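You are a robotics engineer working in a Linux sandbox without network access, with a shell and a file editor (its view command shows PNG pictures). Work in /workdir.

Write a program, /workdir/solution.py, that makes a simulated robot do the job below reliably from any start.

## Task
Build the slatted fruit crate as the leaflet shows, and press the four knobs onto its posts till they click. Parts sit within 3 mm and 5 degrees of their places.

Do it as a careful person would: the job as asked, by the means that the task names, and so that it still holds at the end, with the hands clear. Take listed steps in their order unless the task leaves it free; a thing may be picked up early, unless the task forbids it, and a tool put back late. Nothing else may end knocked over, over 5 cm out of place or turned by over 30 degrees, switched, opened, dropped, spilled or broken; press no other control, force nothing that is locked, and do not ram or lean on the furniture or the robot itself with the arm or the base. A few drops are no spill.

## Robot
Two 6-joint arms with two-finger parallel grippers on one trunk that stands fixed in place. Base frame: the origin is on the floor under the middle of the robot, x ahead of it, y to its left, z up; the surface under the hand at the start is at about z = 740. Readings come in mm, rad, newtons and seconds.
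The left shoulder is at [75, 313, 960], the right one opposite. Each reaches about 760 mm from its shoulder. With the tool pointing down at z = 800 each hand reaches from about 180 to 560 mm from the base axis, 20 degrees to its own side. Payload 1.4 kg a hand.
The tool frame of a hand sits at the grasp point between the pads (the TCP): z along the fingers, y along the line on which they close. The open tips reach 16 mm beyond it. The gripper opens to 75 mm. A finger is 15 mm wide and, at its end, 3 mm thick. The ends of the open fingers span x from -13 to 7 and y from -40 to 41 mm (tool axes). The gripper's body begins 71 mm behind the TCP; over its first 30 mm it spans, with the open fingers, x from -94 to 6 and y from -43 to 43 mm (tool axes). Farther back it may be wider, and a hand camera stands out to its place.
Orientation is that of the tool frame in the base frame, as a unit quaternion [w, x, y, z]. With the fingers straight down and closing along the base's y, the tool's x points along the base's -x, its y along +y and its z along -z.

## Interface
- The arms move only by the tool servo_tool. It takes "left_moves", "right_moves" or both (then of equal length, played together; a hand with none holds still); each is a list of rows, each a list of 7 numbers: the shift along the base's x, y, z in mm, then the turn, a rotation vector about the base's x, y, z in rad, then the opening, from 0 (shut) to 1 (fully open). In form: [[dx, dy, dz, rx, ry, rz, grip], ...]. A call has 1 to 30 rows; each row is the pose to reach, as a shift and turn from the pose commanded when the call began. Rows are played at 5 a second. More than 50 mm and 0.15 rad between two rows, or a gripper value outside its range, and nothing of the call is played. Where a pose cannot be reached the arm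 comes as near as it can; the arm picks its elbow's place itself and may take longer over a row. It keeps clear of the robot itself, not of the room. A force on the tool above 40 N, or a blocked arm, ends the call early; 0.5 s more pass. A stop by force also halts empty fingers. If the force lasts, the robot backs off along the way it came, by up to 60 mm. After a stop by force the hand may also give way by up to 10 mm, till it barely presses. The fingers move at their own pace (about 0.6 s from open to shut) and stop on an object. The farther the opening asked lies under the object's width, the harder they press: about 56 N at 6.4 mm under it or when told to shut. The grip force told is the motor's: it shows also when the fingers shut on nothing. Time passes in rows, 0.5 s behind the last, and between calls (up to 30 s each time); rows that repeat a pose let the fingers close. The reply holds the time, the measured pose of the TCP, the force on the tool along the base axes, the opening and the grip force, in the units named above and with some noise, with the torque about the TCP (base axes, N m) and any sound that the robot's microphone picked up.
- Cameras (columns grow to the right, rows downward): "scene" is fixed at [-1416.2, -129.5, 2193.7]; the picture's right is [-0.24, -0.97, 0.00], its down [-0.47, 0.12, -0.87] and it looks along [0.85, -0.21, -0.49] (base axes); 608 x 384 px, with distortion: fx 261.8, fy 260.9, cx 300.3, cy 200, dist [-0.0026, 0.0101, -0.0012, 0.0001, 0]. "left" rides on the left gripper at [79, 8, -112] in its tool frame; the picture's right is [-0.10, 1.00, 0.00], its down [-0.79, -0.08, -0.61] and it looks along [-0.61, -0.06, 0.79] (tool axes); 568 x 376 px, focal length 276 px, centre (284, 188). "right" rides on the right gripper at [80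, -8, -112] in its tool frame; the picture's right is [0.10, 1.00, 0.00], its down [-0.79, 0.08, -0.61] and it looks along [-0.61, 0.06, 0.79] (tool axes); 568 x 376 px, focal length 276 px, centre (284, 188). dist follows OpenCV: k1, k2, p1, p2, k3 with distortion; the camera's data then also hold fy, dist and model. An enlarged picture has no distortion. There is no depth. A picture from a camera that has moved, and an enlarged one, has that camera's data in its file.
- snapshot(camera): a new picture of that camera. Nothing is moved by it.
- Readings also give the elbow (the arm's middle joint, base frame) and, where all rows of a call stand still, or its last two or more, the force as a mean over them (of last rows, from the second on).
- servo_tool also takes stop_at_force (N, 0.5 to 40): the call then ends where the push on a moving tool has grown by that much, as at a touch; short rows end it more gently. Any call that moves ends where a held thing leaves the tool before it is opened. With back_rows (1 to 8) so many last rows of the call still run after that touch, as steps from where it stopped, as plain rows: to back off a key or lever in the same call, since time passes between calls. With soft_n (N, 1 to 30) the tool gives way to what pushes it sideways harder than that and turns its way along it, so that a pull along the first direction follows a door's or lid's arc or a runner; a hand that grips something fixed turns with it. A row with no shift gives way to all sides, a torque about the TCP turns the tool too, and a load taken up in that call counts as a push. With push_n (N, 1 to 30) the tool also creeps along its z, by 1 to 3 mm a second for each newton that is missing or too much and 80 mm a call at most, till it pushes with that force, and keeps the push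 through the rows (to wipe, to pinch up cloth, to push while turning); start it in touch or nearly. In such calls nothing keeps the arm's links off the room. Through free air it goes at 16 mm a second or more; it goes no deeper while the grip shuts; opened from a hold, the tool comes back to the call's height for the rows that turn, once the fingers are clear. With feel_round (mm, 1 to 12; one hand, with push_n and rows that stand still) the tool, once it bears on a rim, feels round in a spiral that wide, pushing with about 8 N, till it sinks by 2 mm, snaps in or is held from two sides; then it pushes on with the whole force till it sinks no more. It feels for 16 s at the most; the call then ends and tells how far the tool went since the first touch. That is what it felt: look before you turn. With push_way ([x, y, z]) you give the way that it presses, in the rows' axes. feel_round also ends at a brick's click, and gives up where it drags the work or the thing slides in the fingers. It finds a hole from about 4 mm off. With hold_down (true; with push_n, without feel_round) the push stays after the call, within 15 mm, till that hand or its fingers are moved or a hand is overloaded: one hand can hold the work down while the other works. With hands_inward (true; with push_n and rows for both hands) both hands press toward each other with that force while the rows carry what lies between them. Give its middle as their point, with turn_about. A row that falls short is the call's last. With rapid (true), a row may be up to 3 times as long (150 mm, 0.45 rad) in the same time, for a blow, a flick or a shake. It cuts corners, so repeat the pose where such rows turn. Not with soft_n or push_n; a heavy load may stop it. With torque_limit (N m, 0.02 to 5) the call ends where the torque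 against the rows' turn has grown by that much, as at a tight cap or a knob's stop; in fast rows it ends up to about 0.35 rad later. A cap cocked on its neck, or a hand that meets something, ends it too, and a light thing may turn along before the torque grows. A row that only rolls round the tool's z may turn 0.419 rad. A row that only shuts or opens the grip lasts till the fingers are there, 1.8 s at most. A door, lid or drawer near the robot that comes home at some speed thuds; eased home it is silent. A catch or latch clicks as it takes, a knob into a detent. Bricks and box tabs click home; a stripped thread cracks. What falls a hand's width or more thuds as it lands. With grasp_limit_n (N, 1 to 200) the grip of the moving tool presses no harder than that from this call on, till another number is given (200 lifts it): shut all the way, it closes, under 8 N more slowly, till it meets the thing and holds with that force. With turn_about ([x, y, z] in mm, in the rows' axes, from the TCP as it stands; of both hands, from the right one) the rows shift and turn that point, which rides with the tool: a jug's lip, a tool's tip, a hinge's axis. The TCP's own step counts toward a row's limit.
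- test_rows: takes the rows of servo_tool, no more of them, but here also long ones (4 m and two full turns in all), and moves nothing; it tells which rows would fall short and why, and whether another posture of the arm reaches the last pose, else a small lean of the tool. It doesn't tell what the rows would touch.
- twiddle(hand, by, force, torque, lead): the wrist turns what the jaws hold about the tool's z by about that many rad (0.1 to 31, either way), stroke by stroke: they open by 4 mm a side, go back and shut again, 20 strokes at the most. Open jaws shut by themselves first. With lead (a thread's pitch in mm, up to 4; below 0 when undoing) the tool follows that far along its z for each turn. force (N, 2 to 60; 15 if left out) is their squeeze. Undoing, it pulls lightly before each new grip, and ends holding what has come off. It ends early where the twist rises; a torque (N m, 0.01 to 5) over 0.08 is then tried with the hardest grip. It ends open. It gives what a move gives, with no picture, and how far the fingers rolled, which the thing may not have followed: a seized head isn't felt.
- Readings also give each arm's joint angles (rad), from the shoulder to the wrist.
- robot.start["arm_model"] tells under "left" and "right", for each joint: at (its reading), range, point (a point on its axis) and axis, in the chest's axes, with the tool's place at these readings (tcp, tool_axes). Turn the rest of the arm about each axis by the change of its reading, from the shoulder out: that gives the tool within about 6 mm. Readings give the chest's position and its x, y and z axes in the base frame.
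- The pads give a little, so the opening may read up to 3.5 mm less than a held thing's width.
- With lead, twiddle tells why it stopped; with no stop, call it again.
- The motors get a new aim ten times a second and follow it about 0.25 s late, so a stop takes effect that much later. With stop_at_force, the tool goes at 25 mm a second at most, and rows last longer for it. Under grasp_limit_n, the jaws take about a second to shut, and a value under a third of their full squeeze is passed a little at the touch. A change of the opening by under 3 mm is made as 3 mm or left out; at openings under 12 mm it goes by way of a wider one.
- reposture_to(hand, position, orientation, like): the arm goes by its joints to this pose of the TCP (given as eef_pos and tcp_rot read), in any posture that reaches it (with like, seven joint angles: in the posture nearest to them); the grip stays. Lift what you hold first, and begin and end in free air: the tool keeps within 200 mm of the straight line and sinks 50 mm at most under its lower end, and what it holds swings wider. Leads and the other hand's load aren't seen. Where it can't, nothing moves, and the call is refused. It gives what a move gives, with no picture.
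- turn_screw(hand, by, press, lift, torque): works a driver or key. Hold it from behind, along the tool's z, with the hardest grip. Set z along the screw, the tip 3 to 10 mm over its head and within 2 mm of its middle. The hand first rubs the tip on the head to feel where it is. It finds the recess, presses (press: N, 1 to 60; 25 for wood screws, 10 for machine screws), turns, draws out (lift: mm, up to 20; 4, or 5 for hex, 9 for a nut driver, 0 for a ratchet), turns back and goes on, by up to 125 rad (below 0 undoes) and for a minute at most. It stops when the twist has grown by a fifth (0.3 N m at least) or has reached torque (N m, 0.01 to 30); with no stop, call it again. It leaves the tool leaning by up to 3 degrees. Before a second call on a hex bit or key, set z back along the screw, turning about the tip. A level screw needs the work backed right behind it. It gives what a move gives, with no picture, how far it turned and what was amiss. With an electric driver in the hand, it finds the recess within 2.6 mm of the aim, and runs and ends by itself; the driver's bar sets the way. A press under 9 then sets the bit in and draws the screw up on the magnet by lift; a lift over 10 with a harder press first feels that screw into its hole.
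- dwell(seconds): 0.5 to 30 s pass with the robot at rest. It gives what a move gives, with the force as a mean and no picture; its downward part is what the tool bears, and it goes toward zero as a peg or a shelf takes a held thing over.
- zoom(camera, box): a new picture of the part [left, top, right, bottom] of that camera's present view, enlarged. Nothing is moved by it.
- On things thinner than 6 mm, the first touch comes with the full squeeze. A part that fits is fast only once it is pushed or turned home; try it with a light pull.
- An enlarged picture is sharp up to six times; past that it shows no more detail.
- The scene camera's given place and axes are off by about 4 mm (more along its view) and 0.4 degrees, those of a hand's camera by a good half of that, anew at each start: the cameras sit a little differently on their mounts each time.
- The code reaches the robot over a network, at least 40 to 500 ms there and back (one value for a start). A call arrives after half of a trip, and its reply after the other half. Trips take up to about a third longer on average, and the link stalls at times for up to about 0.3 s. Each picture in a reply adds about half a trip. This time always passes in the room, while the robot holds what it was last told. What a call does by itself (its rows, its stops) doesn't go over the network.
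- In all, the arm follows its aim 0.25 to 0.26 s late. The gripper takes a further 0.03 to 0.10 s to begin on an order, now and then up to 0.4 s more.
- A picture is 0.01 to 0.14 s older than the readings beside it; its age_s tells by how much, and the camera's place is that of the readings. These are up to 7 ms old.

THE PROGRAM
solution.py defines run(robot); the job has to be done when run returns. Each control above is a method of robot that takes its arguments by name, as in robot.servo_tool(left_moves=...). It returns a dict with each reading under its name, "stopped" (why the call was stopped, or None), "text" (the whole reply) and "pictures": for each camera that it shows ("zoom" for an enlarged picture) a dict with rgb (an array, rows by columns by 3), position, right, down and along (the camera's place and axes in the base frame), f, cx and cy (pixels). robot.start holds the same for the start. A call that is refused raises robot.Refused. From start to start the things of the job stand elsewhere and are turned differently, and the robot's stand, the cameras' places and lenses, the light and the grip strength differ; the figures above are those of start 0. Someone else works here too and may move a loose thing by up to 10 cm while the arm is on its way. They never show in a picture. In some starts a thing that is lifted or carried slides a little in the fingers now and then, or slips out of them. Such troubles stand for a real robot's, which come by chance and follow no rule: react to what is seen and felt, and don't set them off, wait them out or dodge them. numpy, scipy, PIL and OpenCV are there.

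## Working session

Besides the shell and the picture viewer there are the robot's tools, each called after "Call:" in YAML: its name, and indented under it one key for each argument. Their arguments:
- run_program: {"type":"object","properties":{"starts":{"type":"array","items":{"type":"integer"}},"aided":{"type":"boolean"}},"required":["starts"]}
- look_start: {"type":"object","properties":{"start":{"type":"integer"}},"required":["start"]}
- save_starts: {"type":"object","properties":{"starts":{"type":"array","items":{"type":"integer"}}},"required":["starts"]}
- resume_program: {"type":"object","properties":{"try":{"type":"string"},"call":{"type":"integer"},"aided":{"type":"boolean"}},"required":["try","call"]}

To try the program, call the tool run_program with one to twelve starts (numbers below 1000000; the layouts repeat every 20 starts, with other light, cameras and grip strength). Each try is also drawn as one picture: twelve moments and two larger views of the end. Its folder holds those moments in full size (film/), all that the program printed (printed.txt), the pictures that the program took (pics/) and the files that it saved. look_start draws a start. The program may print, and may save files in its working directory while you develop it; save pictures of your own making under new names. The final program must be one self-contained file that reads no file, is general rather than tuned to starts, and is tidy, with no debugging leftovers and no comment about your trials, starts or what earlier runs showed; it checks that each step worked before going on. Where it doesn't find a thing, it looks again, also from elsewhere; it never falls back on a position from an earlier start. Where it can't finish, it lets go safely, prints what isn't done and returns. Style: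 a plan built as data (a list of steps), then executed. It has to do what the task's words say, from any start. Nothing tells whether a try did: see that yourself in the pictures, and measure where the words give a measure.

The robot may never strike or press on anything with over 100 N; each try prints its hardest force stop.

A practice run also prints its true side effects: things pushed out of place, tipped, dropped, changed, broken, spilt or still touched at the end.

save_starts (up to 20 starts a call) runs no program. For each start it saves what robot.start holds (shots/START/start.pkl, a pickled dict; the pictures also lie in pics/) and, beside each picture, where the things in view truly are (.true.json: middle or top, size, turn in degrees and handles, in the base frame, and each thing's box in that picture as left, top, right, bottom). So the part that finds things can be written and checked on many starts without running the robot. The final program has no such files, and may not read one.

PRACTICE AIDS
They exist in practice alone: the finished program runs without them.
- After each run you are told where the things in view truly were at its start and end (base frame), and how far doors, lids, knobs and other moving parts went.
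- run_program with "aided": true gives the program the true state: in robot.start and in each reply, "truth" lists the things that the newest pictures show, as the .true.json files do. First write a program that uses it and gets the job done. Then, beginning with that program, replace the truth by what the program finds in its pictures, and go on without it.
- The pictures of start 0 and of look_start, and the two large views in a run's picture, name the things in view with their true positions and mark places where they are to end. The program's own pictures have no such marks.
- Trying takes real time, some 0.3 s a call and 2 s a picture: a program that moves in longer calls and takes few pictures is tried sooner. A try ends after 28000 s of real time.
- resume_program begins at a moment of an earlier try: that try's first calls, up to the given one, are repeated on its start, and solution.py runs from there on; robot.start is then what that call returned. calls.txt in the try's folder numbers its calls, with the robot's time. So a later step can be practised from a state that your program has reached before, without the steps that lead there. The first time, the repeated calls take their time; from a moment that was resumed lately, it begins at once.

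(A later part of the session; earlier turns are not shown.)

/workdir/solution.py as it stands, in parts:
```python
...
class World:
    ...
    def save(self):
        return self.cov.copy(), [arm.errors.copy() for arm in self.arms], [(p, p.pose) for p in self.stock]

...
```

```bash
cd /workdir; md5sum solution.py; ls runs/030_start878976 runs/030_start878976/film; ls runs/030_start878976/pics | tail -4; cat runs/030_start878976/printed.txt; grep -c "slipped" runs/029_*/printed.txt runs/030_*/printed.txt | grep -v ":0"; python3 - <<'EOF'
from PIL import Image, ImageDraw
import glob
ds=sorted(glob.glob('runs/029_*'))+sorted(glob.glob('runs/030_*'))
o=Image.new('RGB',(1600,1250))
for k,d in enumerate(ds):
    i=Image.open(sorted(glob.glob(d+'/film/*'))[-1]).convert('RGB').crop((120,90,520,340))
    ImageDraw.Draw(i).text((4,4),d.split('start')[1],fill=(255,255,0))
    o.paste(i,(400*(k%4),250*(k//4)))
o.save('dev/ends.png')
EOF
```

```text
41830d7fee4269af25c93b7c43569a15  solution.py
runs/030_start878976:
calls.txt
film
film.png
pics
printed.txt
solution.py

runs/030_start878976/film:
00_0s.png
01_42s.png
02_83s.png
03_122s.png
04_176s.png
05_249s.png
06_316s.png
07_441s.png
08_608s.png
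09_754s.png
10_882s.png
11_1009s.png
704_left.json
704_left.png
714_left.json
714_left.png
bring the floor within reach: the crate is no longer where it was
four knobs: the knob is no longer where it was
four knobs: the knob is no longer where it was
four knobs: the knob is no longer where it was
The crate is built.
runs/029_start45603/printed.txt:1
runs/029_start67845/printed.txt:3
runs/030_start135718/printed.txt:1
runs/030_start323471/printed.txt:1
runs/030_start656734/printed.txt:2
runs/030_start767855/printed.txt:2
runs/030_start989097/printed.txt:1
```

View /workdir/dev/ends.png

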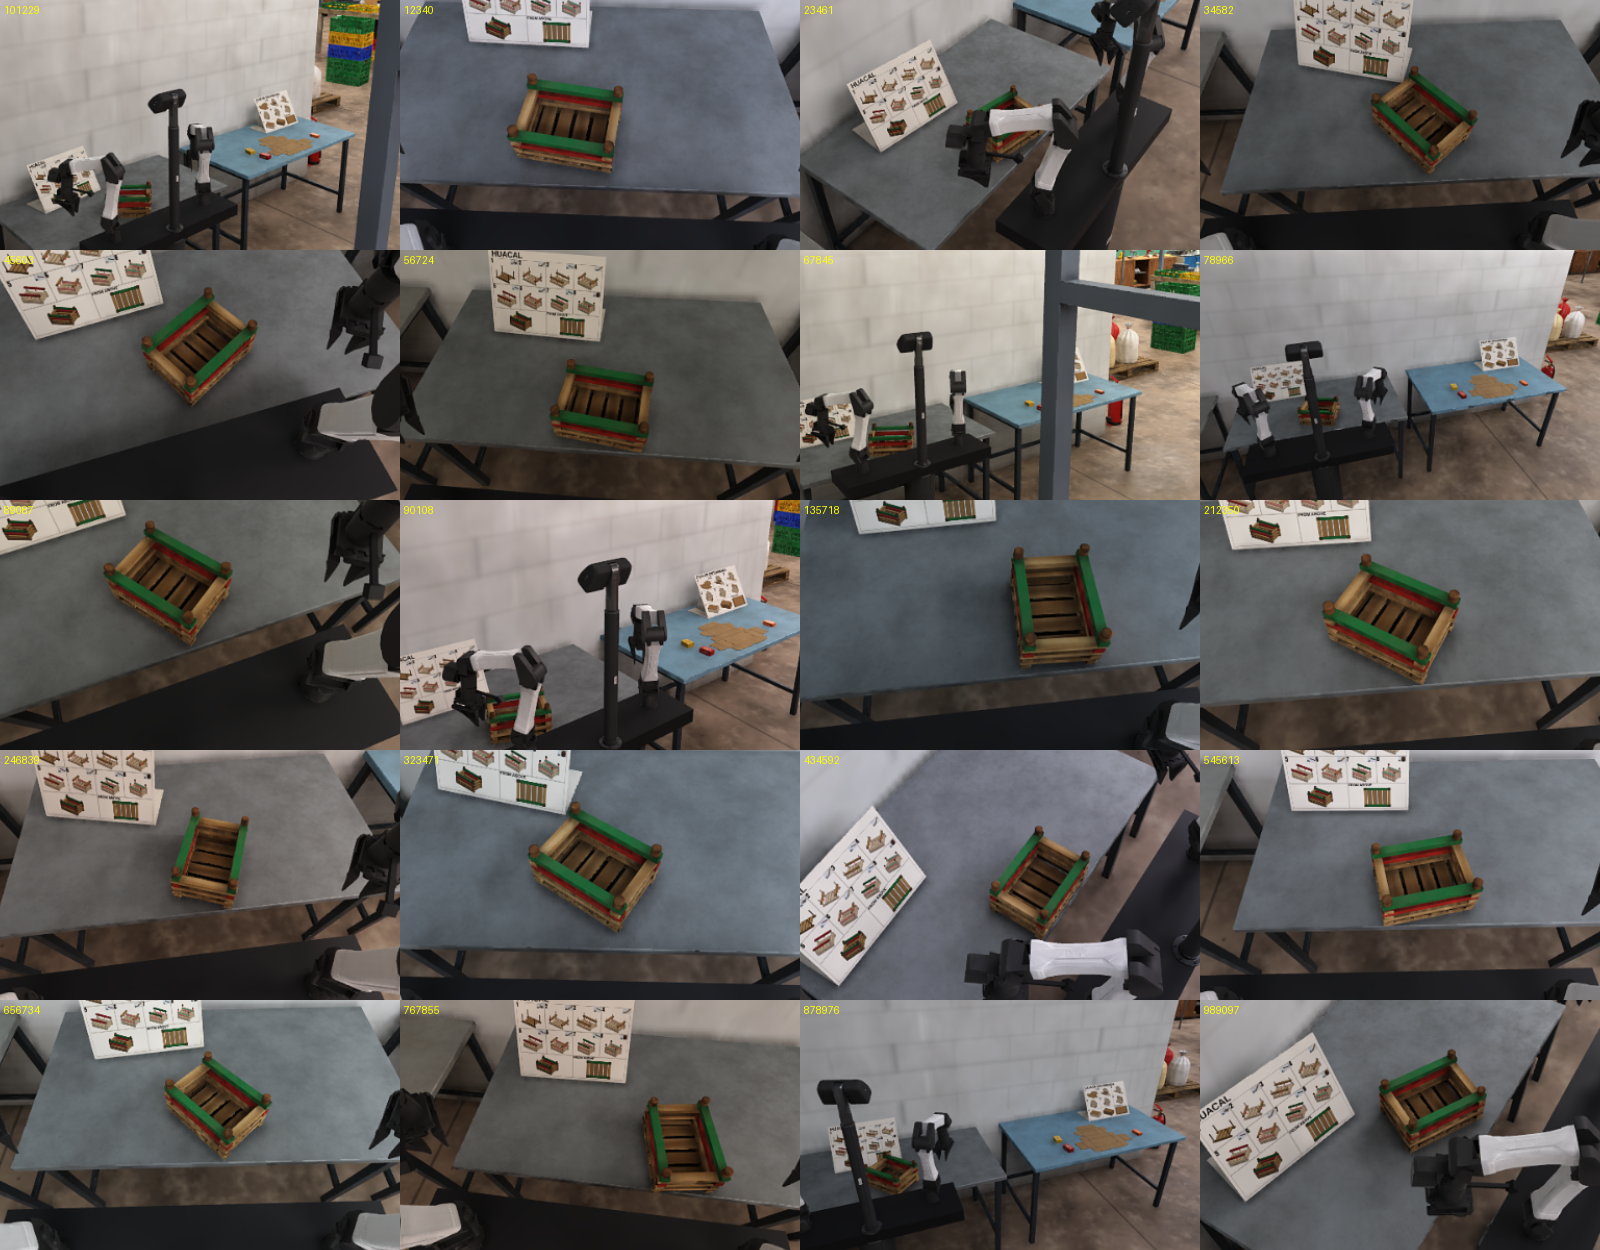

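```bash
cd /workdir && md5sum solution.py && wc -l solution.py && ls -d runs/029_* runs/030_* && d=$(ls -d runs/029_* | head -1) && ls $d && ls $d/film | head -30 && ls $d/pics | tail -8 && tail -15 $d/printed.txt
```

```text
41830d7fee4269af25c93b7c43569a15  solution.py
2358 solution.py
runs/029_start101229
runs/029_start12340
runs/029_start23461
runs/029_start34582
runs/029_start45603
runs/029_start56724
runs/029_start67845
runs/029_start78966
runs/029_start89087
runs/029_start90108
runs/030_start135718
runs/030_start212350
runs/030_start246839
runs/030_start323471
runs/030_start434592
runs/030_start545613
runs/030_start656734
runs/030_start767855
runs/030_start878976
runs/030_start989097
calls.txt
film
film.png
pics
printed.txt
solution.py
00_0s.png
01_27s.png
02_73s.png
03_98s.png
04_125s.png
05_180s.png
06_226s.png
07_314s.png
08_390s.png
09_484s.png
10_666s.png
11_717s.png
579_left.json
579_left.png
581_left.json
581_left.png
584_left.json
584_left.png
592_left.json
592_left.png
The crate is built.
```

```bash
cd /workdir && for d in runs/029_* runs/030_*; do echo "== $d  $(md5sum < $d/solution.py | cut -c1-8)"; sed 's/^/   /' $d/printed.txt; done; d=runs/029_start101229; tail -5 $d/calls.txt | cut -c1-300
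python3 - <<'E'
import glob,os
from PIL import Image, ImageDraw
starts=[101229,23461,67845,78966,90108,878976]
W,H=568,376
sheet=Image.new('RGB',(W*3,H*2))
for i,s in enumerate(starts):
    d=(glob.glob(f'runs/029_start{s}')+glob.glob(f'runs/030_start{s}'))[0]
    ps=sorted(glob.glob(d+'/pics/*.png'),key=lambda p:int(os.path.basename(p).split('_')[0]))
    im=Image.open(ps[-1]).convert('RGB').resize((W,H))
    ImageDraw.Draw(im).text((5,5),f'{s} {os.path.basename(ps[-1])}',fill=(255,0,0))
    sheet.paste(im,((i%3)*W,(i//3)*H))
sheet.save('dev/ends_hand.png')
E
```

```text
== runs/029_start101229  41830d7f
   The crate is built.
== runs/029_start12340  41830d7f
   last two short slats: the crate is no longer where it was
   The crate is built.
== runs/029_start23461  41830d7f
   The crate is built.
== runs/029_start34582  41830d7f
   bring the floor within reach: the short plain slat is no longer where it was
   two long plain slats: the long plain slat is no longer where it was
   The crate is built.
== runs/029_start45603  41830d7f
   bring the floor within reach: the short plain slat is no longer where it was
   first two short slats: the short plain slat slipped out of the fingers
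   The crate is built.
== runs/029_start56724  41830d7f
   The crate is built.
== runs/029_start67845  41830d7f
   bring the floor within reach: the short plain slat is no longer where it was
   bring the floor within reach: the short plain slat is no longer where it was
   first two short slats: the short plain slat cannot be brought to its place as it is held
   first two short slats: the short plain slat slipped out of the fingers
   two long red slats: the long red slat slipped out of the fingers
   two long green slats: the long green slat slipped out of the fingers
   The crate is built.
== runs/029_start78966  41830d7f
   The crate is built.
== runs/029_start89087  41830d7f
   The crate is built.
== runs/029_start90108  41830d7f
   The crate is built.
== runs/030_start135718  41830d7f
   last two short slats: the short plain slat slipped out of the fingers
   The crate is built.
== runs/030_start212350  41830d7f
   The crate is built.
== runs/030_start246839  41830d7f
   The crate is built.
== runs/030_start323471  41830d7f
   bring the floor within reach: the short plain slat slipped out of the fingers
   The crate is built.
== runs/030_start434592  41830d7f
   The crate is built.
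== runs/030_start545613  41830d7f
   The crate is built.
== runs/030_start656734  41830d7f
   first two short slats: the short plain slat slipped out of the fingers
   first two short slats: the short plain slat is no longer where it was
   first two short slats: the short plain slat is no longer where it was
   last two short slats: the short plain slat slipped out of the fingers
   The crate is built.
== runs/030_start767855  41830d7f
   two long plain slats: the long plain slat slipped out of the fingers
   last two short slats: the short plain slat slipped out of the fingers
   The crate is built.
== runs/030_start878976  41830d7f
   bring the floor within reach: the crate is no longer where it was
   four knobs: the knob is no longer where it was
   four knobs: the knob is no longer where it was
   four knobs: the knob is no longer where it was
   The crate is built.
== runs/030_start989097  41830d7f
   first two short slats: the short plain slat is no longer where it was
   last two short slats: the short plain slat slipped out of the fingers
   The crate is built.
540 708.7 s servo_tool
541 710.1 s servo_tool
542 711.2 s servo_tool
543 711.3 s snapshot
544 717.0 s servo_tool
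```

View /workdir/dev/ends_hand.png

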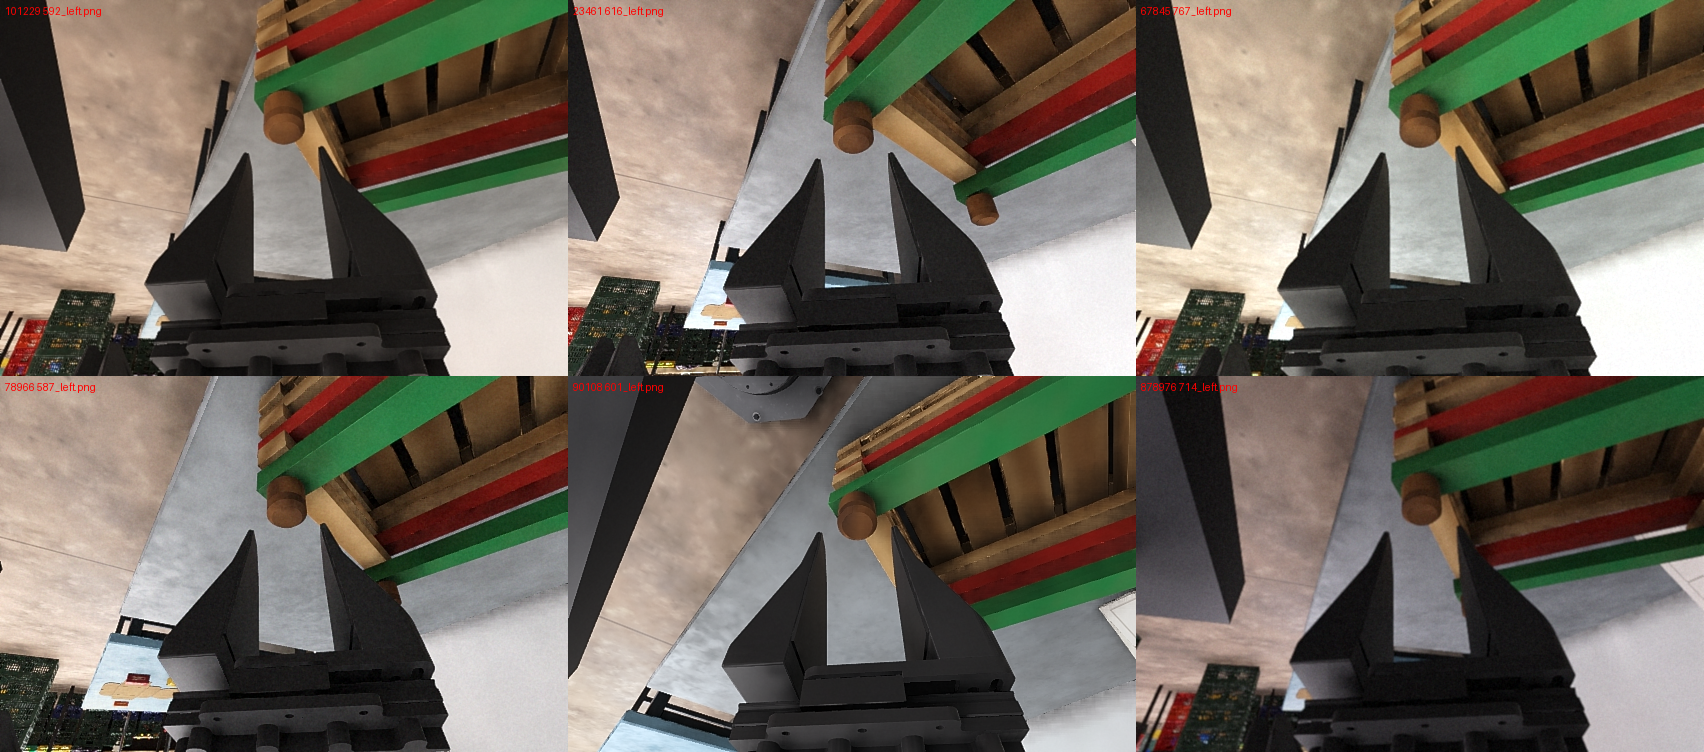

